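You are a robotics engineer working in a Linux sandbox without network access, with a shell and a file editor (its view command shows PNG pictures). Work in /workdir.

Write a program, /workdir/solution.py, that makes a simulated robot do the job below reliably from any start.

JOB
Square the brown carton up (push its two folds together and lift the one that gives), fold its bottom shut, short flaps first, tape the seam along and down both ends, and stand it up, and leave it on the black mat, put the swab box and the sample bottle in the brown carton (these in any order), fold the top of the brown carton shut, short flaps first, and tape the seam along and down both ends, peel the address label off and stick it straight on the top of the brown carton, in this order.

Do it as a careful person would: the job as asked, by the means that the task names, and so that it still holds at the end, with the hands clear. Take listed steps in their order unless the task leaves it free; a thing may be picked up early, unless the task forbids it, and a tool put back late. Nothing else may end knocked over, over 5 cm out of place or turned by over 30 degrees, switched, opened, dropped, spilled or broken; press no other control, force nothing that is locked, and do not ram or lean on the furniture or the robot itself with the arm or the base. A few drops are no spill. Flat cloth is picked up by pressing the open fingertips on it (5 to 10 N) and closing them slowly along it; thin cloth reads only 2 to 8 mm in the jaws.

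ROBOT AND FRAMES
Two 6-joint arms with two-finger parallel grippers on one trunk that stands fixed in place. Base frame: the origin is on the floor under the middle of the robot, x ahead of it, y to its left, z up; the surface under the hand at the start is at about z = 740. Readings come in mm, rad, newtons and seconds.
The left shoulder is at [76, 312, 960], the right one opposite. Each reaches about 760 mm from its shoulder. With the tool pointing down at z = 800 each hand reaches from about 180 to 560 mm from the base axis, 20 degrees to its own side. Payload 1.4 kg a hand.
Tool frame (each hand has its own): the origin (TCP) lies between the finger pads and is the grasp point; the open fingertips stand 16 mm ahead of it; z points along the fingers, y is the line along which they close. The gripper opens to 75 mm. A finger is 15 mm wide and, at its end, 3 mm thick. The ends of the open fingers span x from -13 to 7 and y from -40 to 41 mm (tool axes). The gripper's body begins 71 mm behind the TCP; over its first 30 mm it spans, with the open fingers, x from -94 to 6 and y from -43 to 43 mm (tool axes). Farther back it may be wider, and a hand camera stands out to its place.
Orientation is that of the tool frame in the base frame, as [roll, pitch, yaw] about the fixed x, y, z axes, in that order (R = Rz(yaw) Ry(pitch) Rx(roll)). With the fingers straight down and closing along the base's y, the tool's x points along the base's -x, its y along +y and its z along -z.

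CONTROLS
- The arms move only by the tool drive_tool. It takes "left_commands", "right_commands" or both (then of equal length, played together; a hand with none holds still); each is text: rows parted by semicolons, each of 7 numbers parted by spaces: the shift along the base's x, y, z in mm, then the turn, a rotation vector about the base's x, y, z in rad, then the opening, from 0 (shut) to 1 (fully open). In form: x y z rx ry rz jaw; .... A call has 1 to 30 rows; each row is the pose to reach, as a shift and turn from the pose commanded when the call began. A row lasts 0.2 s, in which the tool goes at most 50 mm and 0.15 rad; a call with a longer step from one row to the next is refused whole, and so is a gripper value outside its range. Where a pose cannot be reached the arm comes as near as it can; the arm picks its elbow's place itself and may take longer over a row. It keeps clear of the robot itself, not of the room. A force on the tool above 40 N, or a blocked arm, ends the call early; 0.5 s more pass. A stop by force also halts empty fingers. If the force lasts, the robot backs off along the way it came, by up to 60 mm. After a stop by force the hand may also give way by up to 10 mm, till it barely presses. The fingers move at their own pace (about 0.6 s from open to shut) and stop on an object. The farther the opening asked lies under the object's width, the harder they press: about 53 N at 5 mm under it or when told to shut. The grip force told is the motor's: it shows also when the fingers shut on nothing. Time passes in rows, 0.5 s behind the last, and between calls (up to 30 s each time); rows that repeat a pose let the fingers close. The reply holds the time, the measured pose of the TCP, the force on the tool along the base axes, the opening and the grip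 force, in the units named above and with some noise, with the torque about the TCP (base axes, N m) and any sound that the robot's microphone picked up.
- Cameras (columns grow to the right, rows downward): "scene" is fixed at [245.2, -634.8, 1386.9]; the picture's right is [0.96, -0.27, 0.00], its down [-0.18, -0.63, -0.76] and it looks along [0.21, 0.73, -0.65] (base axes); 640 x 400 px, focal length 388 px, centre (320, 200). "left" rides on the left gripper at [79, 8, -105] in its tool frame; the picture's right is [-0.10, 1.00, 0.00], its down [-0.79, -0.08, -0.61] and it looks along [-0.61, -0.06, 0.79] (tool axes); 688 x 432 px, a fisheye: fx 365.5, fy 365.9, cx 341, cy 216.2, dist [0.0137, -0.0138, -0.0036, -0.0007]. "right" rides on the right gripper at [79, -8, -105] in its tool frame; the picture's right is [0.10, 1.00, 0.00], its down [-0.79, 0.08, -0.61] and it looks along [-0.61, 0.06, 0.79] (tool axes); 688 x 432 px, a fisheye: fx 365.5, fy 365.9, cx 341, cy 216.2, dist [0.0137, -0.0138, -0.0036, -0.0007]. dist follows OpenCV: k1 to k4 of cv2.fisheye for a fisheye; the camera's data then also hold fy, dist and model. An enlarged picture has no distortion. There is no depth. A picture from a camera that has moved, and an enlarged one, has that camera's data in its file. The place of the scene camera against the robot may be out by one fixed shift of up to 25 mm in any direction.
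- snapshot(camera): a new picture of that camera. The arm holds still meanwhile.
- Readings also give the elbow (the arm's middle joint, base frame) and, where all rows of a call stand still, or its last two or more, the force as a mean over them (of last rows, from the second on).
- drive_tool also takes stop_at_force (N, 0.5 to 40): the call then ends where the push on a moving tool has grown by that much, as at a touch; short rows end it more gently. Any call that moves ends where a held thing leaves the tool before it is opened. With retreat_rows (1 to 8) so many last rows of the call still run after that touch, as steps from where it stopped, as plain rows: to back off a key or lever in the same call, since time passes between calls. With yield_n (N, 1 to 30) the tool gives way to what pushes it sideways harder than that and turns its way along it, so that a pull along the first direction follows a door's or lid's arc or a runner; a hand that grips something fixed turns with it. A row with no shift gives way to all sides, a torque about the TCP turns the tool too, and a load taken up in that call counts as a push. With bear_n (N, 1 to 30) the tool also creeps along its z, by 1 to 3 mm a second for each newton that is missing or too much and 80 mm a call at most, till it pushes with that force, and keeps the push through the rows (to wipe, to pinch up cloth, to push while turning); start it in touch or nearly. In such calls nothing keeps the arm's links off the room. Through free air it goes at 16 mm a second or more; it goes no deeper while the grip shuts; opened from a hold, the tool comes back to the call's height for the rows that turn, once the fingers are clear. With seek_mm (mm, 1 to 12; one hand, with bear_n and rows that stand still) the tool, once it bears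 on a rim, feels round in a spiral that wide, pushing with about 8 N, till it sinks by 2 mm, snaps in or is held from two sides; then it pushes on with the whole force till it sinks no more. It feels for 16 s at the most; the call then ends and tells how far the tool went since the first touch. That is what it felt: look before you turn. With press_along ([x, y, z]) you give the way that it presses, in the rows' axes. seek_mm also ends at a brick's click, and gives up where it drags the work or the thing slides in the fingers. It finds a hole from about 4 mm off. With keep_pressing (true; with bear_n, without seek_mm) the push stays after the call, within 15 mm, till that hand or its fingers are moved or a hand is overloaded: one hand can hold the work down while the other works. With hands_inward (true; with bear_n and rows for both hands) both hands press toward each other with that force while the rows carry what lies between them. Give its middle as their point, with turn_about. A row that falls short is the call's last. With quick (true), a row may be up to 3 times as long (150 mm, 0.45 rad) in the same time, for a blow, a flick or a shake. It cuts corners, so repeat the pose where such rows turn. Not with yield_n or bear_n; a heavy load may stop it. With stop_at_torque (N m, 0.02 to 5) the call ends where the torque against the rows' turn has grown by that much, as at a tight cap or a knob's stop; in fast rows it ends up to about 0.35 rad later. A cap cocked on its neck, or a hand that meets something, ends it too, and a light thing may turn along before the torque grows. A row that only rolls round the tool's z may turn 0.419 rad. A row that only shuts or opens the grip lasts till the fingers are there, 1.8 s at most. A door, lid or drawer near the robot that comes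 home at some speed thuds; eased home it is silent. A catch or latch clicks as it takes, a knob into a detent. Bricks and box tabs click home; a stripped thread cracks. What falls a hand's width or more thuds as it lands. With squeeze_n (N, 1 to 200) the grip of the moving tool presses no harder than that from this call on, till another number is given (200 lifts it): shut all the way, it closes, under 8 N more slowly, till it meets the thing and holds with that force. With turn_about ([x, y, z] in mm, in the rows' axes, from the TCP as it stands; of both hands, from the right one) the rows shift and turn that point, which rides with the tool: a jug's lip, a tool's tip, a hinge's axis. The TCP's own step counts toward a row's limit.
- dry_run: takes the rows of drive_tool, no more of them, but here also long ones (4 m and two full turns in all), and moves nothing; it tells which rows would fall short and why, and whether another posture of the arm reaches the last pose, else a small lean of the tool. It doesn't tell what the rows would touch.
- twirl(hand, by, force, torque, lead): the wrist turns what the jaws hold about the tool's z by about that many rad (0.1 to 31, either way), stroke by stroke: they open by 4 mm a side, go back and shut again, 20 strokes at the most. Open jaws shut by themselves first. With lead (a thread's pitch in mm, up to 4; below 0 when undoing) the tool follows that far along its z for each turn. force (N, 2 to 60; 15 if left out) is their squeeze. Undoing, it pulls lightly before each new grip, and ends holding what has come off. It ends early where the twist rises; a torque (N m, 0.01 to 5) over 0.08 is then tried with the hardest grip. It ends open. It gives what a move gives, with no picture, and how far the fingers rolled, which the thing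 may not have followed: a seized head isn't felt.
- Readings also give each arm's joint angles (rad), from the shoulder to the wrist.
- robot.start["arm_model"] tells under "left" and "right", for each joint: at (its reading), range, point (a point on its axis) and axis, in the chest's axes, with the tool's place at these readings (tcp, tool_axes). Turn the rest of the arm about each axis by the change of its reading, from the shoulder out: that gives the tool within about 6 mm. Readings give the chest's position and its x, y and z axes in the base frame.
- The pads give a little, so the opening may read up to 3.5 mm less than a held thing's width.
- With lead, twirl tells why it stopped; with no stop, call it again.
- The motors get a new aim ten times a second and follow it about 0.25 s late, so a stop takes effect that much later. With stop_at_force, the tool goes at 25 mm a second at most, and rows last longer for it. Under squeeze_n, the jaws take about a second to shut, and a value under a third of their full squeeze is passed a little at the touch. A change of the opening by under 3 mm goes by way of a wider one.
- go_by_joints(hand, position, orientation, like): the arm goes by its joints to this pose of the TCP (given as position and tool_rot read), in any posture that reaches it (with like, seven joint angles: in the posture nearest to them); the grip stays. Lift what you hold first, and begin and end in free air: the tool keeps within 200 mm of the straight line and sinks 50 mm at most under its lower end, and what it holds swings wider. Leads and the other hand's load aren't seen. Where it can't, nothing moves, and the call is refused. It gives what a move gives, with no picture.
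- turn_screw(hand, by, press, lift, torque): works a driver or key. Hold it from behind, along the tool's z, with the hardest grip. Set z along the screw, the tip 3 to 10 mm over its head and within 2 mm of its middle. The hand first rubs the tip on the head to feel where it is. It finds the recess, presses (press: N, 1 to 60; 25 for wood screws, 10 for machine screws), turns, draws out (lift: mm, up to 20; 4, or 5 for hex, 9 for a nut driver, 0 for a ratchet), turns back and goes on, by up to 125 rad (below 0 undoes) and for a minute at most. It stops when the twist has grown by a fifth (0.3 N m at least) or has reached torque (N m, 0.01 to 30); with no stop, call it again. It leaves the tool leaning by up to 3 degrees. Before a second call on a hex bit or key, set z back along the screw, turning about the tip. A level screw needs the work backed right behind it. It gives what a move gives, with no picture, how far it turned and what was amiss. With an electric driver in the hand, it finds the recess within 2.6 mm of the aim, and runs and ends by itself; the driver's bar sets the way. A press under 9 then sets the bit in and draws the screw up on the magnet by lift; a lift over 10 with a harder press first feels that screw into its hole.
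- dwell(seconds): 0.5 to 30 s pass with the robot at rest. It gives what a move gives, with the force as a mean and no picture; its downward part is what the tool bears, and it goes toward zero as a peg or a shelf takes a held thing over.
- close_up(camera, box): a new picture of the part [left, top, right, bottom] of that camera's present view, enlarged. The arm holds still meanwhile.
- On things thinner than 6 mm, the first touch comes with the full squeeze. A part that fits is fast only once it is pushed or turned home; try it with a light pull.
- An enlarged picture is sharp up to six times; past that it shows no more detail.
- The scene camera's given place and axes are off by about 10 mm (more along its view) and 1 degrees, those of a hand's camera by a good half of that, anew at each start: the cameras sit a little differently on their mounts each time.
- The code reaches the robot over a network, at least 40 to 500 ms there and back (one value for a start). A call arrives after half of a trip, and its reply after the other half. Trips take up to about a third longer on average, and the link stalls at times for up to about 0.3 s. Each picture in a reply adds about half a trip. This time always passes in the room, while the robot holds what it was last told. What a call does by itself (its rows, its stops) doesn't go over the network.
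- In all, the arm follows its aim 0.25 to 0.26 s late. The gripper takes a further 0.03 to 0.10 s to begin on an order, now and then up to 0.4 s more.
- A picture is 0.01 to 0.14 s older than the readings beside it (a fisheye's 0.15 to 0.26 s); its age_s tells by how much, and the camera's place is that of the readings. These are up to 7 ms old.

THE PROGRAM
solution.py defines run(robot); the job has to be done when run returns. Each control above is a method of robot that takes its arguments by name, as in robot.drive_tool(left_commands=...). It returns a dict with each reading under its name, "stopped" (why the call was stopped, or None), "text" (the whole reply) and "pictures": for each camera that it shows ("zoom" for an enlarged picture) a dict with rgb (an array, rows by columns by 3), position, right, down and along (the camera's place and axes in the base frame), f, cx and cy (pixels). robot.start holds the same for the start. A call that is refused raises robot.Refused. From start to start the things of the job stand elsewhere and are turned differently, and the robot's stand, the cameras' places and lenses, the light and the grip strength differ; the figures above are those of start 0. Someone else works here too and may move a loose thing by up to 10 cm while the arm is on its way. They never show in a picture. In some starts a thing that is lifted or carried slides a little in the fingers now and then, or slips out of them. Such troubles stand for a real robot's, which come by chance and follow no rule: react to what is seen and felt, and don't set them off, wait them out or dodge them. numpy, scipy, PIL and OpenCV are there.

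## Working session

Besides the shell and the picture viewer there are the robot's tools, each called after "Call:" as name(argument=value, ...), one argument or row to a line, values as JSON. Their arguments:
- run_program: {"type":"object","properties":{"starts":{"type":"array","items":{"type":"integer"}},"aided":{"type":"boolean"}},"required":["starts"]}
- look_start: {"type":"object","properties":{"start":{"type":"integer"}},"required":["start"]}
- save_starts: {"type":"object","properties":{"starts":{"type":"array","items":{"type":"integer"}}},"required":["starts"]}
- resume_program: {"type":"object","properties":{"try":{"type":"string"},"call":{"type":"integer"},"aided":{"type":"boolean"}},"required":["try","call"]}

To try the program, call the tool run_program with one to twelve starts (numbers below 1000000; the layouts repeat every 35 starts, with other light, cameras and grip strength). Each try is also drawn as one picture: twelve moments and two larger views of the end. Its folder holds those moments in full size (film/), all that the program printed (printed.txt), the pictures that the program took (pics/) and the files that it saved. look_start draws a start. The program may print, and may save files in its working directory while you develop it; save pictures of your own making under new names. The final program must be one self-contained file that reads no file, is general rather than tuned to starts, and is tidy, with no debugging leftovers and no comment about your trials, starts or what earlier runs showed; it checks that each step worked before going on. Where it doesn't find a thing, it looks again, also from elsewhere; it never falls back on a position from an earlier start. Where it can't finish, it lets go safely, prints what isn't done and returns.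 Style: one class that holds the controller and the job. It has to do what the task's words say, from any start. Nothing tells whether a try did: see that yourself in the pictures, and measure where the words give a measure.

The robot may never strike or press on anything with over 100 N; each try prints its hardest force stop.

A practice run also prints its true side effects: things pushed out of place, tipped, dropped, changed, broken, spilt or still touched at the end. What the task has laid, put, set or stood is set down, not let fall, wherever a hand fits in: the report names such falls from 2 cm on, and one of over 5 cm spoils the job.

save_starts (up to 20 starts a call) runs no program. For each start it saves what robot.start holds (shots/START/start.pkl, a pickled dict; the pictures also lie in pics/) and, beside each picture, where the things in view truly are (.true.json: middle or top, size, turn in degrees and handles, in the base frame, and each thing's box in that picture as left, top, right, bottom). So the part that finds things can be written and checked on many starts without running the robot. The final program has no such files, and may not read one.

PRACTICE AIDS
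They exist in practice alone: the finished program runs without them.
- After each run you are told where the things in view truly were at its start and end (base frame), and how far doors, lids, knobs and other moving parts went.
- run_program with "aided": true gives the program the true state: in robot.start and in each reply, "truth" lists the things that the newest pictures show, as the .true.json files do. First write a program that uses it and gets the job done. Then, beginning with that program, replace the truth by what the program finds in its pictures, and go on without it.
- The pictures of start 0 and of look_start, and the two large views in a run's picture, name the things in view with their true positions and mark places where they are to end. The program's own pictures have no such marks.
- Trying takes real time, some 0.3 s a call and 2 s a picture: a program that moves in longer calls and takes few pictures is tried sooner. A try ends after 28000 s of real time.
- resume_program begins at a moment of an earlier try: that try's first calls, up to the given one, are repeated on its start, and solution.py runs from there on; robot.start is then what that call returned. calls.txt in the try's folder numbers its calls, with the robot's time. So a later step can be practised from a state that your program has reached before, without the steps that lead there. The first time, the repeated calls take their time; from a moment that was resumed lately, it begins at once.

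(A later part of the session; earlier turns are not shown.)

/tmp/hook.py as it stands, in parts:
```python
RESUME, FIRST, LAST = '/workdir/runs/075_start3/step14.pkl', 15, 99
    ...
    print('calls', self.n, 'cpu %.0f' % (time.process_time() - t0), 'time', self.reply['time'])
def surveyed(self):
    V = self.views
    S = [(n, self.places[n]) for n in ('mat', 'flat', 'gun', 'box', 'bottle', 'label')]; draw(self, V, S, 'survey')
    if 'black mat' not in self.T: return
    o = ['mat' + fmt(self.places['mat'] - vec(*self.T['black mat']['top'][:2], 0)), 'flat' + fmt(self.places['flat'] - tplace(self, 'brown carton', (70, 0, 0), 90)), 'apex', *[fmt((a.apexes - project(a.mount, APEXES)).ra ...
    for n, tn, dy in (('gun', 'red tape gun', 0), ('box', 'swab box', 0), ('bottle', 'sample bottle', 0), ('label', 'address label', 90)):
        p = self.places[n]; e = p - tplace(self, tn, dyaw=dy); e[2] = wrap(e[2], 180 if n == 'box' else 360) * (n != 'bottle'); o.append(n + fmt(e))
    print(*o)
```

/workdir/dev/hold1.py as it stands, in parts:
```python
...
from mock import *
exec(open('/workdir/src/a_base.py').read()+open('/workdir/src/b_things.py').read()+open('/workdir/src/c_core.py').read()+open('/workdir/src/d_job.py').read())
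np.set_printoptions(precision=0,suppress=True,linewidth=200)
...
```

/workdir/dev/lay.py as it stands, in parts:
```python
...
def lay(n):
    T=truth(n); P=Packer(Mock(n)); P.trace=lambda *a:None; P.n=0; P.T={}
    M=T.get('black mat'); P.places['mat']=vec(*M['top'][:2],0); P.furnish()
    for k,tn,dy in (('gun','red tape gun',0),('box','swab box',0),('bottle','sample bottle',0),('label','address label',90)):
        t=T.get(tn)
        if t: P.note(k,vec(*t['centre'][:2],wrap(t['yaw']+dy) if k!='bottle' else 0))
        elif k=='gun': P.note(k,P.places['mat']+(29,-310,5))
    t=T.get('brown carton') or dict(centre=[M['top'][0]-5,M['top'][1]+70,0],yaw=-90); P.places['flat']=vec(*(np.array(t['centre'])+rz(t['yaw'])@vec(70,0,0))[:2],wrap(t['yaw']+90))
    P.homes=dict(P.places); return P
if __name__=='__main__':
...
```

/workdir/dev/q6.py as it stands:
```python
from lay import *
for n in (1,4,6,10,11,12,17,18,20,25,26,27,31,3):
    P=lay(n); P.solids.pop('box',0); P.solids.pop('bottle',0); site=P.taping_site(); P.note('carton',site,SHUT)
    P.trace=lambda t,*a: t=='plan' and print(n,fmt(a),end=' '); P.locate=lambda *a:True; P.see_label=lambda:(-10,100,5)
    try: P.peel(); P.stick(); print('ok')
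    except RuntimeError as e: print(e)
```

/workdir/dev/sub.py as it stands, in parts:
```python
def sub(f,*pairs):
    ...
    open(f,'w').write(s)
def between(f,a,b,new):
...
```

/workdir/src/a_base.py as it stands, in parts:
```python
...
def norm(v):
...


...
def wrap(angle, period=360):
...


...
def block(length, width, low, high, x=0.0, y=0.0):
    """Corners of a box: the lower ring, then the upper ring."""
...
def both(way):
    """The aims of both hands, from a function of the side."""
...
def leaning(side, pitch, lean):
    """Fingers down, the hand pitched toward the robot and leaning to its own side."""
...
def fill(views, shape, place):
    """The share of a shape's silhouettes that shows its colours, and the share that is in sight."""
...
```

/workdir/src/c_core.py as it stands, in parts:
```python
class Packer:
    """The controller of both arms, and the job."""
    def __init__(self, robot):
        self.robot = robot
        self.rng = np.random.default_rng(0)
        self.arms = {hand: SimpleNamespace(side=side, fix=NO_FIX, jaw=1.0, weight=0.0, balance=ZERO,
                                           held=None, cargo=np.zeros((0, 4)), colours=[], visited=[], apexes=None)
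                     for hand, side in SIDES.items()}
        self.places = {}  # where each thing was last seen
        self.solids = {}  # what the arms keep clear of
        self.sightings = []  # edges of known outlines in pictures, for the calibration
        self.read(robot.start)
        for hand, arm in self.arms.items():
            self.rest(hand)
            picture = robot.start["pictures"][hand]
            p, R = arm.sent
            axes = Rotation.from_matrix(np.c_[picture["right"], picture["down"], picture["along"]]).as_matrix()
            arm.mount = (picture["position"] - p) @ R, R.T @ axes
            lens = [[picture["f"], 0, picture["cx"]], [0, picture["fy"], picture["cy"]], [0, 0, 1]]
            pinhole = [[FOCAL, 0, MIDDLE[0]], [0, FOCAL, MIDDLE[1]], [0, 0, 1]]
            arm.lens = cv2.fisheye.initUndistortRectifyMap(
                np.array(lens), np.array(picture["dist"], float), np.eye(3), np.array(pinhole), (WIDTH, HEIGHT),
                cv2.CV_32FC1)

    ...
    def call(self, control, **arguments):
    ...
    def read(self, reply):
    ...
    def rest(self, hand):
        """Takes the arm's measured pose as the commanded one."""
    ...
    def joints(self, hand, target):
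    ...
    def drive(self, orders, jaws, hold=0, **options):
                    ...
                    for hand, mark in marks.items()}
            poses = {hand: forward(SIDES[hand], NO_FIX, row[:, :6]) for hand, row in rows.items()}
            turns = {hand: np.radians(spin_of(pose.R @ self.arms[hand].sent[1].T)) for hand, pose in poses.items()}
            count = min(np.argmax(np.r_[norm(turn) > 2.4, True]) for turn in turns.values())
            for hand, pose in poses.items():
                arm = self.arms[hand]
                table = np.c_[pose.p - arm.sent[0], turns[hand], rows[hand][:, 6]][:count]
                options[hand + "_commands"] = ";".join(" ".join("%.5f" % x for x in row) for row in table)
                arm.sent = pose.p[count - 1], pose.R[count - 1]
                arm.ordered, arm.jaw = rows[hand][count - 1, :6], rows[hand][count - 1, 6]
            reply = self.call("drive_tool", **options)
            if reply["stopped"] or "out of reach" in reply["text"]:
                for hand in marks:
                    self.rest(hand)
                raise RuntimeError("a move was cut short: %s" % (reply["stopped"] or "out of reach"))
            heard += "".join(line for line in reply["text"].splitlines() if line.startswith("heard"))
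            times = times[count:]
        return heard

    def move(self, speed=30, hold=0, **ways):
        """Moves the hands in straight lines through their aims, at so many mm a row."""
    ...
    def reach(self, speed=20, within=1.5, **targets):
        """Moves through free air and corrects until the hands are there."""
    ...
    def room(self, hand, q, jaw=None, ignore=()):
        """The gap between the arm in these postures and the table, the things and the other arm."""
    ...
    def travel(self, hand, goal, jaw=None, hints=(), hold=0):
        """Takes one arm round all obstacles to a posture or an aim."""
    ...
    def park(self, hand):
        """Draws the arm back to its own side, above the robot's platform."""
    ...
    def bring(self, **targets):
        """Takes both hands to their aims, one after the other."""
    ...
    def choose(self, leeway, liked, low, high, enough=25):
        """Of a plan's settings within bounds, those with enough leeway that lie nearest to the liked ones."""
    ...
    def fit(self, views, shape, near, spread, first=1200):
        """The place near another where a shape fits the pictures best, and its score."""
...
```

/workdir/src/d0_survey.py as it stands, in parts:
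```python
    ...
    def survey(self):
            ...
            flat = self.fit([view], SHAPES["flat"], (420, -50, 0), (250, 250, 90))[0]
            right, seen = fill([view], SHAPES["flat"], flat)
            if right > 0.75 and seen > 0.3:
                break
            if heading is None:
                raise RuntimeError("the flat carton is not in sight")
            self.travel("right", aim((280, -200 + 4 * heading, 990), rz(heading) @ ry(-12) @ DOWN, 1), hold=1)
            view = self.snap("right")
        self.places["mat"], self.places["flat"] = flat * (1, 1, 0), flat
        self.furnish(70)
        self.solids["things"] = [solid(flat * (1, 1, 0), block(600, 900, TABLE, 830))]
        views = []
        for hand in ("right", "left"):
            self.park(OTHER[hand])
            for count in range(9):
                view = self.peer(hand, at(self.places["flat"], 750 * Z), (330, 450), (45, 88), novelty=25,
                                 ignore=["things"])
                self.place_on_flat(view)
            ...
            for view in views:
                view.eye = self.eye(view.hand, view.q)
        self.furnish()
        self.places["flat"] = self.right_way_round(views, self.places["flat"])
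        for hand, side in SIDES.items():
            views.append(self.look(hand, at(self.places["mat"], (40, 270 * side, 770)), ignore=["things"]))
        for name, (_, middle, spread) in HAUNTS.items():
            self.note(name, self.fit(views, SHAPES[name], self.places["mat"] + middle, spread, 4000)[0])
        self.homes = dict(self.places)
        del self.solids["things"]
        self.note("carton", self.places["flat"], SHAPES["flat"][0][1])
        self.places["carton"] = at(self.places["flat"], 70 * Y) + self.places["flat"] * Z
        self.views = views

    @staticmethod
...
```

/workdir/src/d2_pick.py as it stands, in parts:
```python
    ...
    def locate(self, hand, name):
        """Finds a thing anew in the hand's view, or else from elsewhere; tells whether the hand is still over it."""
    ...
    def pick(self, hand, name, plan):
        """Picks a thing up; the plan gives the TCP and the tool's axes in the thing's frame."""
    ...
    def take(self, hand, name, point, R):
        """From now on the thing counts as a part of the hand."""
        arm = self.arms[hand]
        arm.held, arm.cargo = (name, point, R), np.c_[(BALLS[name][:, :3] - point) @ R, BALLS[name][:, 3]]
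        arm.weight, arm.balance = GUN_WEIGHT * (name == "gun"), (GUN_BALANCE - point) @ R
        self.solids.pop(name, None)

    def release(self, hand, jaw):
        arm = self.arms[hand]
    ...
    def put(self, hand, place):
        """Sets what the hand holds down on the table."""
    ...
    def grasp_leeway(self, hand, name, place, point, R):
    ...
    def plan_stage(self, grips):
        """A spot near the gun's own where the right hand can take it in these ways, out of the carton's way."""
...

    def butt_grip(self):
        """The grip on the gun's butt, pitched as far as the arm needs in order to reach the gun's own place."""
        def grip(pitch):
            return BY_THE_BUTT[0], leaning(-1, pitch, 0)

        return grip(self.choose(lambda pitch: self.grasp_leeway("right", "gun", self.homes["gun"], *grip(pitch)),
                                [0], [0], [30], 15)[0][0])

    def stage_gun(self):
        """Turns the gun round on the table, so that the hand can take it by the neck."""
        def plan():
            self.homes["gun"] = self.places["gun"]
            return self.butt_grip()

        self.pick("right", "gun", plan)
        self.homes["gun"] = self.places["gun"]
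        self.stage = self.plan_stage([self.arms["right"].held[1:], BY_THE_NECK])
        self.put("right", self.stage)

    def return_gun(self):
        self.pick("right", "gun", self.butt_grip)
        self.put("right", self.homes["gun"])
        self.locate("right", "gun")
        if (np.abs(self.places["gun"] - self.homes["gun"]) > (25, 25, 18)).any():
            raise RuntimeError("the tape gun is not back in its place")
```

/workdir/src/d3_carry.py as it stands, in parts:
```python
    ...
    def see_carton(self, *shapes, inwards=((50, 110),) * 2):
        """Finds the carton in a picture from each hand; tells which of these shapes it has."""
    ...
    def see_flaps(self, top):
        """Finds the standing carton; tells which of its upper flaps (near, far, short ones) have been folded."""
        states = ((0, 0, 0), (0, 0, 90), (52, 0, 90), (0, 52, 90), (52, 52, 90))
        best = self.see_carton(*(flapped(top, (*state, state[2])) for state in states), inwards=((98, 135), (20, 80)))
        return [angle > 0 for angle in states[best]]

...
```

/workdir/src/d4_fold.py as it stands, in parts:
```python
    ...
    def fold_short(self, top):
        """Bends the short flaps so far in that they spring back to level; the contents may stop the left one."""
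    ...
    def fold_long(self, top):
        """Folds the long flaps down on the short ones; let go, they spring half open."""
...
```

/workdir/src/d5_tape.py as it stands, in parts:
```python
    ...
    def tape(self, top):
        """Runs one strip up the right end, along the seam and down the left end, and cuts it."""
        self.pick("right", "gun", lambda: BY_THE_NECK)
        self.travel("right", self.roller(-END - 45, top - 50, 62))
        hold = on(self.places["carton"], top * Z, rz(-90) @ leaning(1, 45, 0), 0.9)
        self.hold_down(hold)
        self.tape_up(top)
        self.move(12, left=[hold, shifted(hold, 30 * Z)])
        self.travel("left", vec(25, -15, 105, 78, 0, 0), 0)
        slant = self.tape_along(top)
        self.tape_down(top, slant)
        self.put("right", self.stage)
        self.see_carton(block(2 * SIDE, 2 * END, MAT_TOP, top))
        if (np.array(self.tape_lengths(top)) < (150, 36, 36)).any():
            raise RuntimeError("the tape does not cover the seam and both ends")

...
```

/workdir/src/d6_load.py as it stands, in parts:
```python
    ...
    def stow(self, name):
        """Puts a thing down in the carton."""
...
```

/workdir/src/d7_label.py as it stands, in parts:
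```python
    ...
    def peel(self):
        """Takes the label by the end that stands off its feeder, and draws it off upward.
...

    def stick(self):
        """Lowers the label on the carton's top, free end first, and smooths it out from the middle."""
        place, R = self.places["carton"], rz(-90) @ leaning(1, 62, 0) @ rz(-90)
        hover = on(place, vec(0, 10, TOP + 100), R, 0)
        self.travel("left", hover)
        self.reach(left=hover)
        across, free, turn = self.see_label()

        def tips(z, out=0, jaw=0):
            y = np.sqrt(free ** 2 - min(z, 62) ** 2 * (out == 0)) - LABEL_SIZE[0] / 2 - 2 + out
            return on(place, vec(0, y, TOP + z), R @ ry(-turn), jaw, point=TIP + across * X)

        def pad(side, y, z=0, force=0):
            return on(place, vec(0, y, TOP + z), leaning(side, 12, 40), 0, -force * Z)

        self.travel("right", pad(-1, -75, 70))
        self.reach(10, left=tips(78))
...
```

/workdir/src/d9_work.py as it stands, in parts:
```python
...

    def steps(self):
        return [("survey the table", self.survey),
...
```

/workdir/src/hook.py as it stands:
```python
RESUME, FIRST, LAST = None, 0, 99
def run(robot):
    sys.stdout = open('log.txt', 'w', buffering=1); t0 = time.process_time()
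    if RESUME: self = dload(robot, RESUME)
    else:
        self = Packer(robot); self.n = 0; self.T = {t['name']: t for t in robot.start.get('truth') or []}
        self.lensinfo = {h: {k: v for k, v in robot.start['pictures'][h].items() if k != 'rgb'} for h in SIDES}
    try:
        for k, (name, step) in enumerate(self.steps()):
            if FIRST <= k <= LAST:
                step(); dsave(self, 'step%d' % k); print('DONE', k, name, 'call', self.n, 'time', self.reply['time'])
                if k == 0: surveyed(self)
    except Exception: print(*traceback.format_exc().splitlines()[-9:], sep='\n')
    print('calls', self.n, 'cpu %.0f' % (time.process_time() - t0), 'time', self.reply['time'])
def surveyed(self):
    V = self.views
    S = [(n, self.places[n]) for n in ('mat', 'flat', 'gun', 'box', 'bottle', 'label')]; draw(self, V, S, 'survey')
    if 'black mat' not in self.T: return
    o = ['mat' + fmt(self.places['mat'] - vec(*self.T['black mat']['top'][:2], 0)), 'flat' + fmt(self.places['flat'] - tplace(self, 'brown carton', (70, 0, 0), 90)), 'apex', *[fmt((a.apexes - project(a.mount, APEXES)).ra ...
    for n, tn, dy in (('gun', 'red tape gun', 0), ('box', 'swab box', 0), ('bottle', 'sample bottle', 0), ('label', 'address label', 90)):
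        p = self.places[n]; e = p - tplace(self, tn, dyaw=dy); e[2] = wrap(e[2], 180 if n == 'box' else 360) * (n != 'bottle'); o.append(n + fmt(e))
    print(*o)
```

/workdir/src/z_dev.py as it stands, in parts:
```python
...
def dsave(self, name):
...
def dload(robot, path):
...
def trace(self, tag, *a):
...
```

View /workdir/view/a.png

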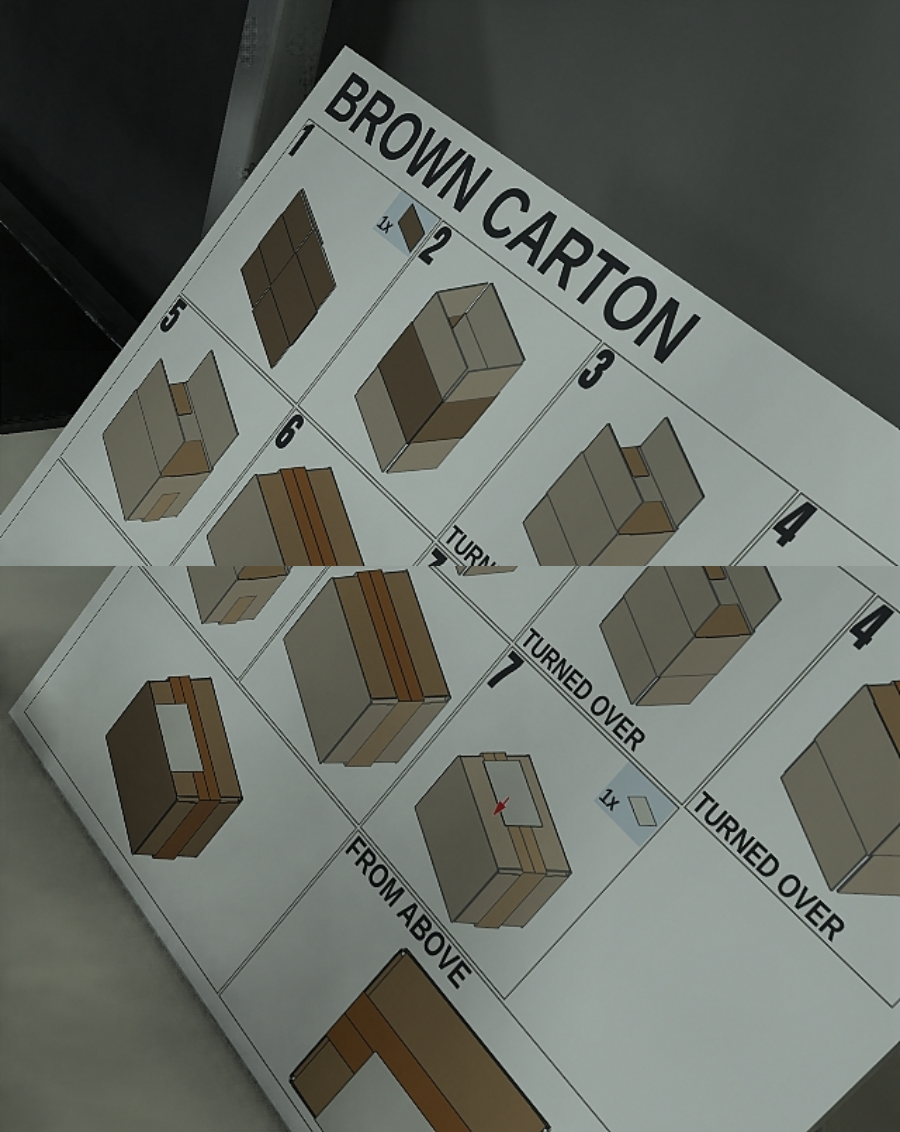

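```bash
cd /workdir && python3 - <<'E'
import sys; sys.path.insert(0,'dev')
from sub import *
sub('c_core.py','''                arm.sent = pose.p[count - 1], pose.R[count - 1]
                arm.ordered, arm.jaw = rows[hand][count - 1, :6], rows[hand][count - 1, 6]
            reply = self.call("drive_tool", **options)
''','''            reply = self.call("drive_tool", **options)
            for hand, pose in poses.items():
                arm = self.arms[hand]
                arm.sent = pose.p[count - 1], pose.R[count - 1]
                arm.ordered, arm.jaw = rows[hand][count - 1, :6], rows[hand][count - 1, 6]
''','''        self.solids = {}  # what''','''        self.homes = {}  # where it was first picked up
        self.solids = {}  # what''','''        self.read(robot.start)
''','''        self.sighted_flat = None  # where the flat carton lay in them
        self.views = []  # the latest pictures of the carton
        self.read(robot.start)
''')
sub('d0_survey.py','        self.homes = dict(self.places)\n','','''        self.views = views
''','''        self.views = views
''','''        self.places["mat"], self.places["flat"] = flat * (1, 1, 0), flat
''','''        self.places["mat"], self.places["flat"], self.sightings = flat * (1, 1, 0), flat, []
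''')
sub('d2_pick.py','''        self.solids.pop(name, None)
''','''        self.solids.pop(name, None)
        self.homes.setdefault(name, self.places[name])
''')
between('d2_pick.py','    def butt_grip',None,'''    def butt_grip(self):
        """The grip on the gun's butt, pitched as far as the arm needs where the gun lies and where it belongs."""
        def grip(pitch):
            return BY_THE_BUTT[0], leaning(-1, pitch, 0)

        def leeway(pitch):
            places = self.places["gun"], self.homes.get("gun", self.places["gun"])
            return np.min([self.grasp_leeway("right", "gun", place, *grip(pitch)) for place in places], 0)

        return grip(self.choose(leeway, [0], [0], [30], 15)[0][0])

    def stage_gun(self):
        """Turns the gun round on the table, so that the hand can take it by the neck."""
        self.pick("right", "gun", self.butt_grip)
        self.stage = self.plan_stage([self.arms["right"].held[1:], BY_THE_NECK])
        self.put("right", self.stage)

    def return_gun(self):
        self.pick("right", "gun", self.butt_grip)
        self.put("right", self.homes["gun"])
        self.locate("right", "gun")
        off = self.places["gun"] - self.homes["gun"]
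        if norm(off[:2]) > 25 or abs(wrap(off[2])) > 15:
            raise RuntimeError("the tape gun is not back in its place")

''')
sub('d3_carry.py','(0, 52, 90), (52, 52, 90))','(0, 52, 90), (52, 52, 90), (90, 90, 90))')
sub('d5_tape.py','''        self.pick("right", "gun", lambda: BY_THE_NECK)
''','''        if self.grasp_leeway("right", "gun", self.places["gun"], *BY_THE_NECK) < -5:
            self.stage_gun()
        self.pick("right", "gun", lambda: BY_THE_NECK)
''')
between('d7_label.py','        def pad(side','        self.travel("right", pad(-1, -75','')
sub('d7_label.py','''    def stick(self):
        """Lowers the label on the carton's top, free end first, and smooths it out from the middle."""
''','''    def pad(self, side, y, z=0, force=0):
        """Shut fingertips over the middle line of the carton's top."""
        return on(self.places["carton"], vec(0, y, TOP + z), leaning(side, 12, 40), 0, -force * Z)

    def stick(self):
        """Lowers the label on the top, free end first; the right hand presses that, and the left one slips off."""
''')
between('d7_label.py','        self.travel("right", pad(-1, -75',None,'''        self.travel("right", self.pad(-1, -75, 70))
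        self.reach(10, left=tips(78))
        self.move(5, 2, left=[tips(z) for z in (62, 48, 34, 20, 9)])
        self.trace("label down")
        self.reach(within=3, right=self.pad(-1, -28, 22))
        self.move(6, 3, right=[self.pad(-1, -28), self.pad(-1, -28, force=10)])
        self.release("left", 0.12)
        self.move(5, left=[tips(z, out, 0.12) for z, out in ((10, 14), (12, 29), (15, 49), (35, 74))])
        self.move(8, right=[self.pad(-1, -28), self.pad(-1, -28, 45)])
        self.trace("label free")

    def smooth(self):
        """Presses the label's middle, then wipes it toward both ends at once, so that the carton is not dragged."""
        self.bring(left=self.pad(1, 70, 45), right=self.pad(-1, -28, 45))
        self.reach(within=3, right=self.pad(-1, 0, 15))
        self.move(5, right=[self.pad(-1, 0, z, force) for z, force in ((0, 0), (0, 10), (0, 10), (0, 0), (15, 0))])
        self.reach(within=3, **both(lambda side: self.pad(side, 20 * side, 15)))
        stroke = ((20, 0, 0), (20, 0, 8), (54, 0, 8), (54, 0, 0), (60, 45, 0))
        self.move(5, 1, **both(lambda side: [self.pad(side, y * side, z, force) for y, z, force in stroke]))

    def label_on_top(self):
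        """Looks at the carton; gives the label's place in the carton's frame, or None if it is not on the top."""
        self.see_carton(SHUT)
        carton, shape = self.places["carton"], [("white", block(*LABEL_SIZE[::-1], TOP, TOP), 1)]
        place = self.fit(self.views, shape, carton, (50, 60, 40))[0]
        self.trace("label", self.views, shape, place, (place - carton) @ rz(carton[2]), fill(self.views, shape, place))
        return (place - carton) @ rz(carton[2]) if fill(self.views, shape, place)[0] > 0.6 else None

    def label(self):
        left = self.arms["left"]
        if not len(left.cargo) and self.label_on_top() is None:
            self.peel()
        if len(left.cargo):
            self.stick()
        self.smooth()
        off = self.label_on_top()
        if off is None or (np.abs(off) > (33, 44, 8)).any():
            raise RuntimeError("the label does not lie straight on the top")

''')
between('d9_work.py','    def steps(',None,'''    def close(self, top):
        self.fold_long(top)
        self.tape(top)

    def steps(self):
        return [("survey the table", self.survey),
                ("bring the contents near", self.gather),
                ("square the carton up", self.square),
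                ("lay the tape gun ready", self.stage_gun),
                ("stand the carton on end", self.stand),
                ("fold the short bottom flaps", lambda: self.fold_short(BOTTOM)),
                ("fold and tape the long bottom flaps", lambda: self.close(BOTTOM)),
                ("stand the carton up", self.turn_over),
                ("put the swab box in", lambda: self.stow("box")),
                ("put the sample bottle in", lambda: self.stow("bottle")),
                ("slide the carton back", self.bring_to_taping_site),
                ("fold the short top flaps", lambda: self.fold_short(TOP)),
                ("fold and tape the long top flaps", lambda: self.close(TOP)),
                ("leave the carton on the mat", self.settle_on_mat),
                ("put the tape gun back", self.return_gun),
                ("stick the label on", self.label)]

    def withdraw(self, hand):
        """Stops pressing, frees fingers that are shut on the carton and lifts the hand out of the things."""
        arm, pose = self.arms[hand], self.pose(hand)
        arm.goal, arm.force, arm.bias = arm.q, ZERO, np.zeros(6)
        if arm.held and arm.width < GRIPS[arm.held[0]][2] - 10:
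            name = arm.held[0]
            self.places[name] = vec(*pose.p[:2], self.places[name][2])
            self.release(hand, 0)
        elif not len(arm.cargo) and arm.jaw == 0 and arm.width > 2:
            self.release(hand, min(1, arm.width / 75 + 0.2))
        lifts = aim(pose.p + np.arange(0, 180, 15)[:, None] * Z, pose.R, point=ZERO)
        q, slack = self.joints(hand, lifts)
        enough = (self.room(hand, q, ignore=["arm"]) > 12) | np.r_[slack[1:] < 0, True]
        self.move(10, **{hand: aim(lifts.p[enough.argmax()], pose.R, point=ZERO)})

    def put_away(self, hand):
        """Sets what the hand holds down where it came from, and parks the arm."""
        arm = self.arms[hand]
        if arm.held:
            self.put(hand, self.places[arm.held[0]])
        self.park(hand)
        self.rest(hand)

    def recover(self):
        """Brings both arms to rest, clear of everything."""
        if "mat" in self.places:
            for _ in range(3):
                if all([self.attempt(lambda: action(hand)) for action in (self.withdraw, self.put_away) for hand in SIDES]):
                    return

    @staticmethod
    def attempt(action):
        try:
            action()
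        except Exception as trouble:
            print("Trouble:", trouble)
            return False
        return True

    def give_up(self):
        """Leaves the label on its feeder and the gun in its place."""
        if len(self.arms["left"].cargo) and not self.arms["left"].held:
            self.travel("left", on(self.places["label"], vec(-50, -20, 880), leaning(1, 58, 0) @ rz(-90)))
            self.release("left", 0.5)
        if "gun" in self.homes and abs(wrap(self.places["gun"][2] - self.homes["gun"][2])) > 15:
            self.return_gun()

    def work(self):
        """Takes the steps in turn; each looks at how things stand, so that one that fails can be begun again."""
        steps = self.steps()
        for number, (_, step) in enumerate(steps):
            for _ in range(4):
                if self.attempt(step):
                    break
                self.recover()
            else:
                self.attempt(self.give_up)
                print("Not done: " + "; ".join(name for name, _ in steps[number:]))
                break
        self.recover()
''')
open('src/hook.py','w').write('''RESUME, FIRST, LAST = None, 0, 99
def _attempt(action):
    try: action()
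    except Exception as e:
        print('TROUBLE', '<'.join(f.name for f in traceback.extract_tb(e.__traceback__)[:0:-1] if f.name not in ('<lambda>','go')), repr(e)[:150]); _attempt.n += 1
        if not isinstance(e, RuntimeError): print(*traceback.format_exc().splitlines()[-7:], sep='\\n')
        return False
    return True
_attempt.n = 0
Packer.attempt = staticmethod(_attempt)
def run(robot):
    sys.stdout = open('log.txt', 'w', buffering=1); t0 = time.process_time()
    if RESUME: self = dload(robot, RESUME)
    else:
        self = Packer(robot); self.n = 0; self.T = {t['name']: t for t in robot.start.get('truth') or []}
        self.lensinfo = {h: {k: v for k, v in robot.start['pictures'][h].items() if k != 'rgb'} for h in SIDES}
    def wrapped(k, name, step):
        def go():
            step(); dsave(self, 'step%d' % k); print('DONE', k, name, 'call', self.n, 'time', self.reply['time'])
            if k == 0: surveyed(self)
        return name, go
    steps = [wrapped(k, *s) for k, s in enumerate(self.steps()) if FIRST <= k <= LAST]
    Packer.steps = lambda self: steps
    self.work()
    print('END calls', self.n, 'cpu %.0f' % (time.process_time() - t0), 'time', self.reply['time'], 'troubles', _attempt.n)
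'''+'def surveyed'+open('/tmp/src_ctx10_start/hook.py').read().split('def surveyed')[1])
sub('../dev/lay.py','P.homes=dict(P.places)','P.homes={"gun":P.places["gun"]}')
E
cd dev && sed -i 's/P.peel(); P.stick();/P.peel(); P.stick(); P.smooth(); P.recover();/; s/for n in (1,4.*/for n in (4,17,3):/' q6.py && python3 q6.py; cd .. && ./res -
```

```text
4 ((66 0.0 0.0) 4) ok
17 ((61 10 -23) 7) ok
3 ((58 0.1 -4) 12) ok
2131 solution.py
```

Call:
run_program(
  starts=[0,8,1,5],
  aided=true,
)

```text
start 0: the program ran to its end; ended at 1163 s after 620 calls; force stops 1, the hardest at 40 N; side effects: none; picture: runs/082_start0/film.png
truly, at the start (base frame, mm): brown carton middle [382.0, -87.0, 744.0], turned -94.0 degrees; black mat top [435.0, -50.0, 742.0], turned -90.0 degrees; swab box middle [465.0, 234.0, 760.0], turned 28.0 degrees; brown carton inside top [338.0, -84.0, 815.0], turned -94.0 degrees; sample bottle middle [322.0, 204.0, 777.0], turned -44.0 degrees; address label middle [591.0, 230.0, 815.0], turned -86.0 degrees; brown carton left bottom flap middle [302.0, -51.0, 750.0], turned to 0.0 degrees (shut 90.0, open 0.0); brown carton front bottom flap middle [296.0, -81.0, 744.0], turned to 0.0 degrees (shut 90.0, open 0.0); brown carton left wall middle [384.0, -57.0, 750.0], turned to 2.0 degrees (shut 90.0, open 0.0); brown carton back bottom flap middle [287.0, -221.0, 753.0], turned to 0.0 degrees (shut 90.0, open 0.0); brown carton back wall middle [373.0, -226.0, 753.0], turned to 178.0 degrees (shut 90.0, open 0.0); brown carton right bottom flap middle [289.0, -251.0, 746.0], turned to -0.0 degrees (shut 90.0, open 0.0); brown carton left top flap middle [467.0, -62.0, 750.0], turned to 0.0 degrees (shut 90.0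, open 0.0); brown carton right wall middle [372.0, -257.0, 746.0], turned to 2.0 degrees (shut 90.0, open 0.0); brown carton front top flap middle [469.0, -92.0, 744.0], turned to 0.0 degrees (shut 90.0, open 0.0); brown carton back top flap middle [460.0, -232.0, 753.0], turned to 0.0 degrees (shut 90.0, open 0.0)
truly, at the end (base frame, mm): brown carton middle [503.0, -77.0, 794.0], turned -91.0 degrees; address label middle [591.0, 230.0, 815.0], turned -86.0 degrees; brown carton right top flap middle [429.0, -146.0, 840.0], turned to 91.2 degrees (shut 90.0, open 0.0); brown carton right wall middle [431.0, -182.0, 794.0], turned to 87.2 degrees (shut 90.0, open 0.0); brown carton back top flap middle [395.0, -83.0, 845.0], turned to 90.3 degrees (shut 90.0, open 0.0); brown carton back wall middle [360.0, -82.0, 794.0], turned to 92.8 degrees (shut 90.0, open 0.0); green tea towel middle [408.0, -526.0, 757.0]; red tape gun middle [503.0, -374.0, 769.0], turned 3.0 degrees; brown carton front top flap middle [468.0, -77.0, 845.0], turned to 90.3 degrees (shut 90.0, open 0.0); brown carton left top flap middle [434.0, -14.0, 841.0], turned to 90.0 degrees (shut 90.0, open 0.0); brown carton left wall middle [432.0, 22.0, 794.0], turned to 87.2 degrees (shut 90.0, open 0.0)
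truly, parts that move: brown carton left bottom flap turns from 90 (shut) to 0 (open) degrees: 0 at the start, 0 to 148.6 on the way, 89.7 at the end; brown carton front bottom flap turns from 90 (shut) to 0 (open) degrees: 0 at the start, 0 to 90.3 on the way, 90 at the end; brown carton left wall turns from 90 (shut) to 0 (open) degrees: 2 at the start, 2 to 135 on the way, 87.2 at the end; brown carton back bottom flap turns from 90 (shut) to 0 (open) degrees: 0 at the start, 0 to 90.3 on the way, 90 at the end; brown carton back wall turns from 90 (shut) to 0 (open) degrees: 178 at the start, 45 to 178 on the way, 92.8 at the end; brown carton right bottom flap turns from 90 (shut) to 0 (open) degrees: -0 at the start, -0 to 150.3 on the way, 89.7 at the end; brown carton left top flap turns from 90 (shut) to 0 (open) degrees: 0 at the start, -1.2 to 136.4 on the way, 90 at the end; brown carton right wall turns from 90 (shut) to 0 (open) degrees: 2 at the start, 2 to 135 on the way, 87.2 at the end

start 8: the program ran to its end; ended at 658 s after 337 calls; force stops 0; side effects: none; picture: runs/082_start8/film.png
truly, at the start (base frame, mm): brown carton middle [430.0, 70.0, 744.0], turned -90.0 degrees; black mat top [435.0, 0.0, 742.0], turned -90.0 degrees; swab box middle [503.0, 287.0, 760.0], turned 88.0 degrees; brown carton inside top [385.0, 70.0, 815.0], turned -90.0 degrees; sample bottle middle [363.0, 324.0, 777.0], turned 83.0 degrees; address label middle [590.0, 275.0, 815.0], turned -90.0 degrees; brown carton back bottom flap middle [344.0, -70.0, 753.0], turned to 0.0 degrees (shut 90.0, open 0.0); brown carton right bottom flap middle [348.0, -100.0, 746.0], turned to -0.0 degrees (shut 90.0, open 0.0); brown carton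 front bottom flap middle [344.0, 70.0, 744.0], turned to 0.0 degrees (shut 90.0, open 0.0); brown carton left bottom flap middle [348.0, 100.0, 750.0], turned to 0.0 degrees (shut 90.0, open 0.0); brown carton back wall middle [430.0, -70.0, 753.0], turned to 178.0 degrees (shut 90.0, open 0.0); brown carton right wall middle [430.0, -100.0, 746.0], turned to 2.0 degrees (shut 90.0, open 0.0); brown carton left wall middle [430.0, 100.0, 750.0], turned to 2.0 degrees (shut 90.0, open 0.0); brown carton back top flap middle [516.0, -70.0, 753.0], turned to 0.0 degrees (shut 90.0, open 0.0); brown carton front top flap middle [516.0, 70.0, 744.0], turned to 0.0 degrees (shut 90.0, open 0.0); brown carton left top flap middle [512.0, 100.0, 750.0], turned to 0.0 degrees (shut 90.0, open 0.0)
truly, at the end (base frame, mm): brown carton middle [527.0, -35.0, 794.0], turned -86.0 degrees; swab box middle [486.0, -30.0, 769.0], turned 93.0 degrees; sample bottle middle [423.0, -46.0, 783.0], turned 83.0 degrees; address label middle [590.0, 275.0, 815.0], turned -90.0 degrees; brown carton right top flap middle [463.0, -144.0, 877.0], turned to 0.0 degrees (shut 90.0, open 0.0); green tea towel middle [408.0, -476.0, 757.0]; brown carton back top flap middle [385.0, -50.0, 881.0], turned to 1.1 degrees (shut 90.0, open 0.0); brown carton right wall middle [463.0, -144.0, 794.0], turned to 88.1 degrees (shut 90.0, open 0.0); brown carton left top flap middle [448.0, 60.0, 877.0], turned to -1.5 degrees (shut 90.0, open 0.0); brown carton back wall middle [384.0, -50.0, 794.0], turned to 91.9 degrees (shut 90.0, open 0.0); brown carton left wall middle [448.0, 59.0, 794.0], turned to 88.1 degrees (shut 90.0, open 0.0); red tape gun middle [556.0, -325.0, 769.0], turned 84.0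 degrees; red cloth middle [377.0, -662.0, 757.0]; brown carton front top flap middle [528.0, -35.0, 881.0], turned to -0.9 degrees (shut 90.0, open 0.0); brown carton left bottom flap middle [452.0, 24.0, 748.0], turned to 90.0 degrees (shut 90.0, open 0.0)
truly, parts that move: brown carton back bottom flap turns from 90 (shut) to 0 (open) degrees: 0 at the start, 0 to 90.4 on the way, 90.1 at the end; brown carton right bottom flap turns from 90 (shut) to 0 (open) degrees: -0 at the start, -0 to 151.7 on the way, 90 at the end; brown carton front bottom flap turns from 90 (shut) to 0 (open) degrees: 0 at the start, 0 to 90.4 on the way, 90.3 at the end; brown carton left bottom flap turns from 90 (shut) to 0 (open) degrees: 0 at the start, 0 to 152.3 on the way, 90 at the end; brown carton back wall turns from 90 (shut) to 0 (open) degrees: 178 at the start, 45 to 178 on the way, 91.9 at the end; brown carton right wall turns from 90 (shut) to 0 (open) degrees: 2 at the start, 2 to 135 on the way, 88.1 at the end; brown carton left wall turns from 90 (shut) to 0 (open) degrees: 2 at the start, 2 to 135 on the way, 88.1 at the end; brown carton back top flap turns from 90 (shut) to 0 (open) degrees: 0 at the start, 0 to 3.5 on the way, 1.1 at the end

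start 1: the program ran to its end; ended at 125 s after 65 calls; force stops 0; side effects: none; picture: runs/082_start1/film.png
truly, at the start (base frame, mm): brown carton middle [370.0, -5.0, 744.0], turned -90.0 degrees; black mat top [435.0, -50.0, 742.0], turned -90.0 degrees; swab box middle [481.0, 223.0, 760.0], turned -66.0 degrees; brown carton inside top [325.0, -5.0, 815.0], turned -90.0 degrees; sample bottle middle [388.0, 245.0, 777.0], turned 81.0 degrees; address label middle [606.0, 228.0, 815.0], turned -96.0 degrees; brown carton back bottom flap middle [283.0, -145.0, 753.0], turned to 0.0 degrees (shut 90.0, open 0.0); brown carton front bottom flap middle [283.0, -5.0, 744.0], turned to 0.0 degrees (shut 90.0, open 0.0); brown carton left bottom flap middle [287.0, 25.0, 750.0], turned to 0.0 degrees (shut 90.0, open 0.0); brown carton right bottom flap middle [287.0, -175.0, 746.0], turned to -0.0 degrees (shut 90.0, open 0.0); brown carton left wall middle [370.0, 25.0, 750.0], turned to 2.0 degrees (shut 90.0, open 0.0); brown carton back wall middle [370.0, -145.0, 753.0], turned to 178.0 degrees (shut 90.0, open 0.0); brown carton right wall middle [370.0, -175.0, 746.0], turned to 2.0 degrees (shut 90.0, open 0.0); brown carton left top flap middle [452.0, 25.0, 750.0], turned to 0.0 degrees (shut 90.0, open 0.0); brown carton back top flap middle [456.0, -145.0, 753.0], turned to 0.0 degrees (shut 90.0, open 0.0); brown carton front top flap middle [456.0, -5.0, 744.0], turned to 0.0 degrees (shut 90.0, open 0.0)
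truly, at the end (base frame, mm): black mat top [435.0, -50.0, 742.0], turned -90.0 degrees; swab box middle [481.0, 223.0, 760.0], turned -66.0 degrees; brown carton inside top [325.0, -5.0, 815.0], turned -90.0 degrees; sample bottle middle [388.0, 245.0, 777.0], turned 81.0 degrees; address label middle [606.0, 228.0, 815.0], turned -96.0 degrees; brown carton right bottom flap middle [287.0, -175.0, 746.0], turned to -0.0 degrees (shut 90.0, open 0.0); brown carton back bottom flap middle [283.0, -145.0, 753.0], turned to 0.0 degrees (shut 90.0, open 0.0); brown carton back wall middle [370.0, -145.0, 753.0], turned to 178.0 degrees (shut 90.0, open 0.0); red tape gun middle [474.0, -350.0, 769.0], turned 12.0 degrees; green tea towel middle [408.0, -526.0, 757.0]; brown carton back top flap middle [456.0, -145.0, 753.0], turned to 0.0 degrees (shut 90.0, open 0.0); brown carton left bottom flap middle [287.0, 25.0, 750.0], turned to 0.0 degrees (shut 90.0, open 0.0); brown carton front bottom flap middle [283.0, -5.0, 744.0], turned to 0.0 degrees (shut 90.0, open 0.0); brown carton left wall middle [370.0, 25.0, 750.0], turned to 2.0 degrees (shut 90.0, open 0.0)
truly, parts that move: brown carton back bottom flap turns from 90 (shut) to 0 (open) degrees: 0 at the start, 0 to 0 on the way, 0 at the end; brown carton front bottom flap turns from 90 (shut) to 0 (open) degrees: 0 at the start, 0 to 0 on the way, 0 at the end; brown carton left bottom flap turns from 90 (shut) to 0 (open) degrees: 0 at the start, 0 to 0 on the way, 0 at the end; brown carton right bottom flap turns from 90 (shut) to 0 (open) degrees: -0 at the start, -0 to -0 on the way, -0 at the end; brown carton left wall turns from 90 (shut) to 0 (open) degrees: 2 at the start, 2 to 2 on the way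, 2 at the end; brown carton back wall turns from 90 (shut) to 0 (open) degrees: 178 at the start, 178 to 178 on the way, 178 at the end; brown carton right wall turns from 90 (shut) to 0 (open) degrees: 2 at the start, 2 to 2 on the way, 2 at the end; brown carton left top flap turns from 90 (shut) to 0 (open) degrees: 0 at the start, 0 to 0 on the way, 0 at the end

start 5: the program ran to its end; ended at 833 s after 395 calls; force stops 4, the hardest at 58 N; side effects: none; picture: runs/082_start5/film.png
truly, at the start (base frame, mm): brown carton middle [456.0, -28.0, 744.0], turned -64.0 degrees; black mat top [435.0, -50.0, 742.0], turned -90.0 degrees; swab box middle [492.0, 224.0, 760.0], turned 73.0 degrees; brown carton inside top [416.0, -48.0, 815.0], turned -64.0 degrees; sample bottle middle [385.0, 213.0, 777.0], turned 8.0 degrees; address label middle [581.0, 230.0, 815.0], turned -93.0 degrees; brown carton left bottom flap middle [369.0, -38.0, 750.0], turned to 0.0 degrees (shut 90.0, open 0.0); brown carton front bottom flap middle [378.0, -67.0, 744.0], turned to 0.0 degrees (shut 90.0, open 0.0); brown carton left wall middle [442.0, -2.0, 750.0], turned to 2.0 degrees (shut 90.0, open 0.0); brown carton back bottom flap middle [441.0, -192.0, 753.0], turned to 0.0 degrees (shut 90.0, open 0.0); brown carton back wall middle [518.0, -154.0, 753.0], turned to 178.0 degrees (shut 90.0, open 0.0); brown carton left top flap middle [516.0, 35.0, 750.0], turned to 0.0 degrees (shut 90.0, open 0.0); brown carton front top flap middle [533.0, 10.0, 744.0], turned to 0.0 degrees (shut 90.0, open 0.0); brown carton back top flap middle [595.0, -115.0, 753.0], turned to 0.0 degrees (shut 90.0, open 0.0); red tape gun middle [481.0, -343.0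, 769.0], turned 12.0 degrees
truly, at the end (base frame, mm): brown carton middle [527.0, -31.0, 794.0], turned -84.0 degrees; swab box middle [510.0, 219.0, 760.0], turned 74.0 degrees; sample bottle middle [377.0, 214.0, 777.0], turned -1.0 degrees; address label middle [582.0, 229.0, 815.0], turned -93.0 degrees; brown carton right top flap middle [467.0, -140.0, 877.0], turned to -0.0 degrees (shut 90.0, open 0.0); brown carton back top flap middle [385.0, -47.0, 881.0], turned to 1.1 degrees (shut 90.0, open 0.0); red tape gun middle [478.0, -338.0, 769.0], turned 14.0 degrees; green tea towel middle [408.0, -526.0, 757.0]; brown carton left top flap middle [445.0, 62.0, 877.0], turned to 1.2 degrees (shut 90.0, open 0.0); brown carton right wall middle [467.0, -140.0, 794.0], turned to 89.8 degrees (shut 90.0, open 0.0); brown carton back wall middle [385.0, -47.0, 794.0], turned to 90.2 degrees (shut 90.0, open 0.0); brown carton left wall middle [445.0, 62.0, 794.0], turned to 89.8 degrees (shut 90.0, open 0.0); brown carton front top flap middle [528.0, -31.0, 881.0], turned to -0.8 degrees (shut 90.0, open 0.0); brown carton left bottom flap middle [449.0, 27.0, 748.0], turned to 91.0 degrees (shut 90.0, open 0.0)
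truly, parts that move: brown carton left bottom flap turns from 90 (shut) to 0 (open) degrees: 0 at the start, 0 to 151.7 on the way, 91 at the end; brown carton front bottom flap turns from 90 (shut) to 0 (open) degrees: 0 at the start, 0 to 90.5 on the way, 90.4 at the end; brown carton left wall turns from 90 (shut) to 0 (open) degrees: 2 at the start, 2 to 135 on the way, 89.8 at the end; brown carton back bottom flap turns from 90 (shut) to 0 (open) degrees: 0 at the start, 0 to 90.4 on the way, 90.2 at the end; brown carton back wall turns from 90 (shut) to 0 (open) degrees: 178 at the start, 45 to 178 on the way, 90.2 at the end; brown carton left top flap turns from 90 (shut) to 0 (open) degrees: 0 at the start, 0 to 2.1 on the way, 1.2 at the end; brown carton front top flap turns from 90 (shut) to 0 (open) degrees: 0 at the start, -1.4 to 1.3 on the way, -0.8 at the end; brown carton back top flap turns from 90 (shut) to 0 (open) degrees: 0 at the start, -0.4 to 2.2 on the way, 1.1 at the end
```

```bash
cd /workdir; G='TROUBLE|END|Not done|^   \[|tape \(|^mat' N=40 W=200 ./logs; G=DONE N=1 ./logs
```

```text
== 082_start0
mat(8 15 1.0) flat(2.8 -3 1.9) apex (-7 -5 8 -7) (-27 2.6 -10 5) gun(9 3 3) box(-0.2 1.1 0.2) bottle(-2.4 -2.1 0.0) label(0.0 2.1 2.3)
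TROUBLE pick<tape<close RuntimeError('the gun cannot be gripped')
   [209] heard: snap
220 plan tape (200 60 48)
224 plan tape (200 60 56)
247 plan tape (0 0 0)
   [256] stopped in row 3 (left hand): the force on the tool passed its limit at 40 N (the readings are from after the stop); the commanded pose is now the measured one (-4 31 103 32 -4 -35) (-10 -22 
TROUBLE drive<move<_dmove<reach<pick<pick_item<stow RuntimeError('a move was cut short: stopped in row 3 (left hand): the force on the tool passed its limit at 40 N (the readings are from after the st
   [301] stopped in row 3 (left hand): the held thing left the tool; the commanded pose is now the measured one (-20 13 130 25 -1.2 -2.7) (-10 -22 118 74 0.3 -0.4) (-20 11 129 28 -0.9 -2.8) (-10 -22 1
TROUBLE drive<move<_dmove<pick<pick_item<stow RuntimeError('a move was cut short: stopped in row 3 (left hand): the held thing left the tool; the commanded pose is now the measured one')
TROUBLE pick<tape<close RuntimeError('the gun cannot be gripped')
   [492] heard: snap
504 plan tape (198 90 0)
TROUBLE tape<close RuntimeError('the tape does not cover the seam and both ends')
TROUBLE move<_dmove<roll<tape_down<tape<close RuntimeError('the right hand cannot reach [437.  80. 803.]')
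   [557] left hand out of reach, approached as far as the arm can: row 18 (row 18: the arm would meet the other arm; short by 14.0 mm and 0.052 rad) (-45 34 86 25 1.6 -9) (68 76 33 -12 -71 -70) (7 -22
TROUBLE drive<travel<park<put_away RuntimeError('a move was cut short: out of reach')
   [558] heard: snap
TROUBLE pick<tape<close RuntimeError('the gun cannot be gripped')
Not done: fold and tape the long top flaps; leave the carton on the mat; put the tape gun back; stick the label on
END calls 620 cpu 87 time 1163.3 troubles 8
== 082_start1
TROUBLE peer<look<survey RuntimeError('the left camera finds no free view')
TROUBLE travel<park<put_away RuntimeError('the left hand finds no free way')
TROUBLE travel<park<put_away RuntimeError('the left hand finds no free way')
TROUBLE travel<park<put_away RuntimeError('the left hand finds no free way')
TROUBLE survey RuntimeError("the mat's edges are not clear in the pictures")
TROUBLE survey RuntimeError("the mat's edges are not clear in the pictures")
TROUBLE survey RuntimeError("the mat's edges are not clear in the pictures")
Not done: survey the table; bring the contents near; square the carton up; lay the tape gun ready; stand the carton on end; fold the short bottom flaps; fold and tape the long bottom flaps; stand the 
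END calls 65 cpu 9 time 124.8 troubles 7
== 082_start5
mat(-1.9 2.8 0.6) flat(2.0 -4 1.3) apex (-4 -5 11 -7) (4 1.3 8 1.8) gun(1.1 0.4 0.7) box(5 -1.4 -0.2) bottle(5 -0.8 -0.0) label(3 -1.5 0.7)
   [189] heard: snap
201 plan tape (126 62 56)
TROUBLE tape<close RuntimeError('the tape does not cover the seam and both ends')
   [254] heard: snap
265 plan tape (164 60 62)
269 plan tape (202 60 10)
292 plan tape (0 0 0)
   [329] stopped in row 3 (left hand): the force on the tool passed its limit at 58 N (the readings are from after the stop); the commanded pose is now the measured one (-4 26 118 8 2.3 -77) (-10 -21 
TROUBLE drive<move<_dmove<reach<pick<pick_item<stow RuntimeError('a move was cut short: stopped in row 3 (left hand): the force on the tool passed its limit at 58 N (the readings are from after the st
   [339] stopped in row 5 (left hand): the force on the tool passed its limit at 46 N (the readings are from after the stop); the commanded pose is now the measured one (-5 26 118 8 4 -77) (-10 -22 11
TROUBLE drive<move<_dmove<reach<pick<pick_item<stow RuntimeError('a move was cut short: stopped in row 5 (left hand): the force on the tool passed its limit at 46 N (the readings are from after the st
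   [349] stopped in row 5 (left hand): the force on the tool passed its limit at 47 N (the readings are from after the stop); the commanded pose is now the measured one (-5 25 118 8 4 -77) (-10 -22 11
TROUBLE drive<move<_dmove<reach<pick<pick_item<stow RuntimeError('a move was cut short: stopped in row 5 (left hand): the force on the tool passed its limit at 47 N (the readings are from after the st
   [371] stopped in row 4 (left hand): the force on the tool passed its limit at 40 N (the readings are from after the stop); the commanded pose is now the measured one (-4 27 117 7 2.4 -78) (-10 -22 
TROUBLE drive<move<_dmove<reach<pick<pick_item<stow RuntimeError('a move was cut short: stopped in row 4 (left hand): the force on the tool passed its limit at 40 N (the readings are from after the st
Not done: put the swab box in; put the sample bottle in; slide the carton back; fold the short top flaps; fold and tape the long top flaps; leave the carton on the mat; put the tape gun back; stick th
END calls 395 cpu 60 time 833.0 troubles 5
== 082_start8
mat(-4 10 1.4) flat(-0.0 -5 0.2) apex (-4 -8 -2.0 -9) (6 5 -4 4) gun(0.5 -4 -0.8) box(5 -1.5 -0.9) bottle(2.2 0.8 -0.0) label(4 -2.1 -0.5)
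   [166] heard: snap
177 plan tape (200 60 56)
181 plan tape (200 60 54)
205 plan tape (0 0 0)
TROUBLE stow RuntimeError('the bottle is not in the carton')
TROUBLE locate<pick<pick_item<stow RuntimeError('the bottle is not in sight')
TROUBLE locate<pick<pick_item<stow RuntimeError('the bottle is not in sight')
TROUBLE locate<pick<pick_item<stow RuntimeError('the bottle is not in sight')
TROUBLE pick<return_gun<give_up RuntimeError('the gun cannot be gripped')
Not done: put the sample bottle in; slide the carton back; fold the short top flaps; fold and tape the long top flaps; leave the carton on the mat; put the tape gun back; stick the label on
END calls 337 cpu 56 time 658.2 troubles 5
== 082_start0
DONE 11 fold the short top flaps call 366 time 708.4
== 082_start1
== 082_start5
DONE 7 stand the carton up call 292 time 651.0
== 082_start8
DONE 8 put the swab box in call 227 time 472.1
```

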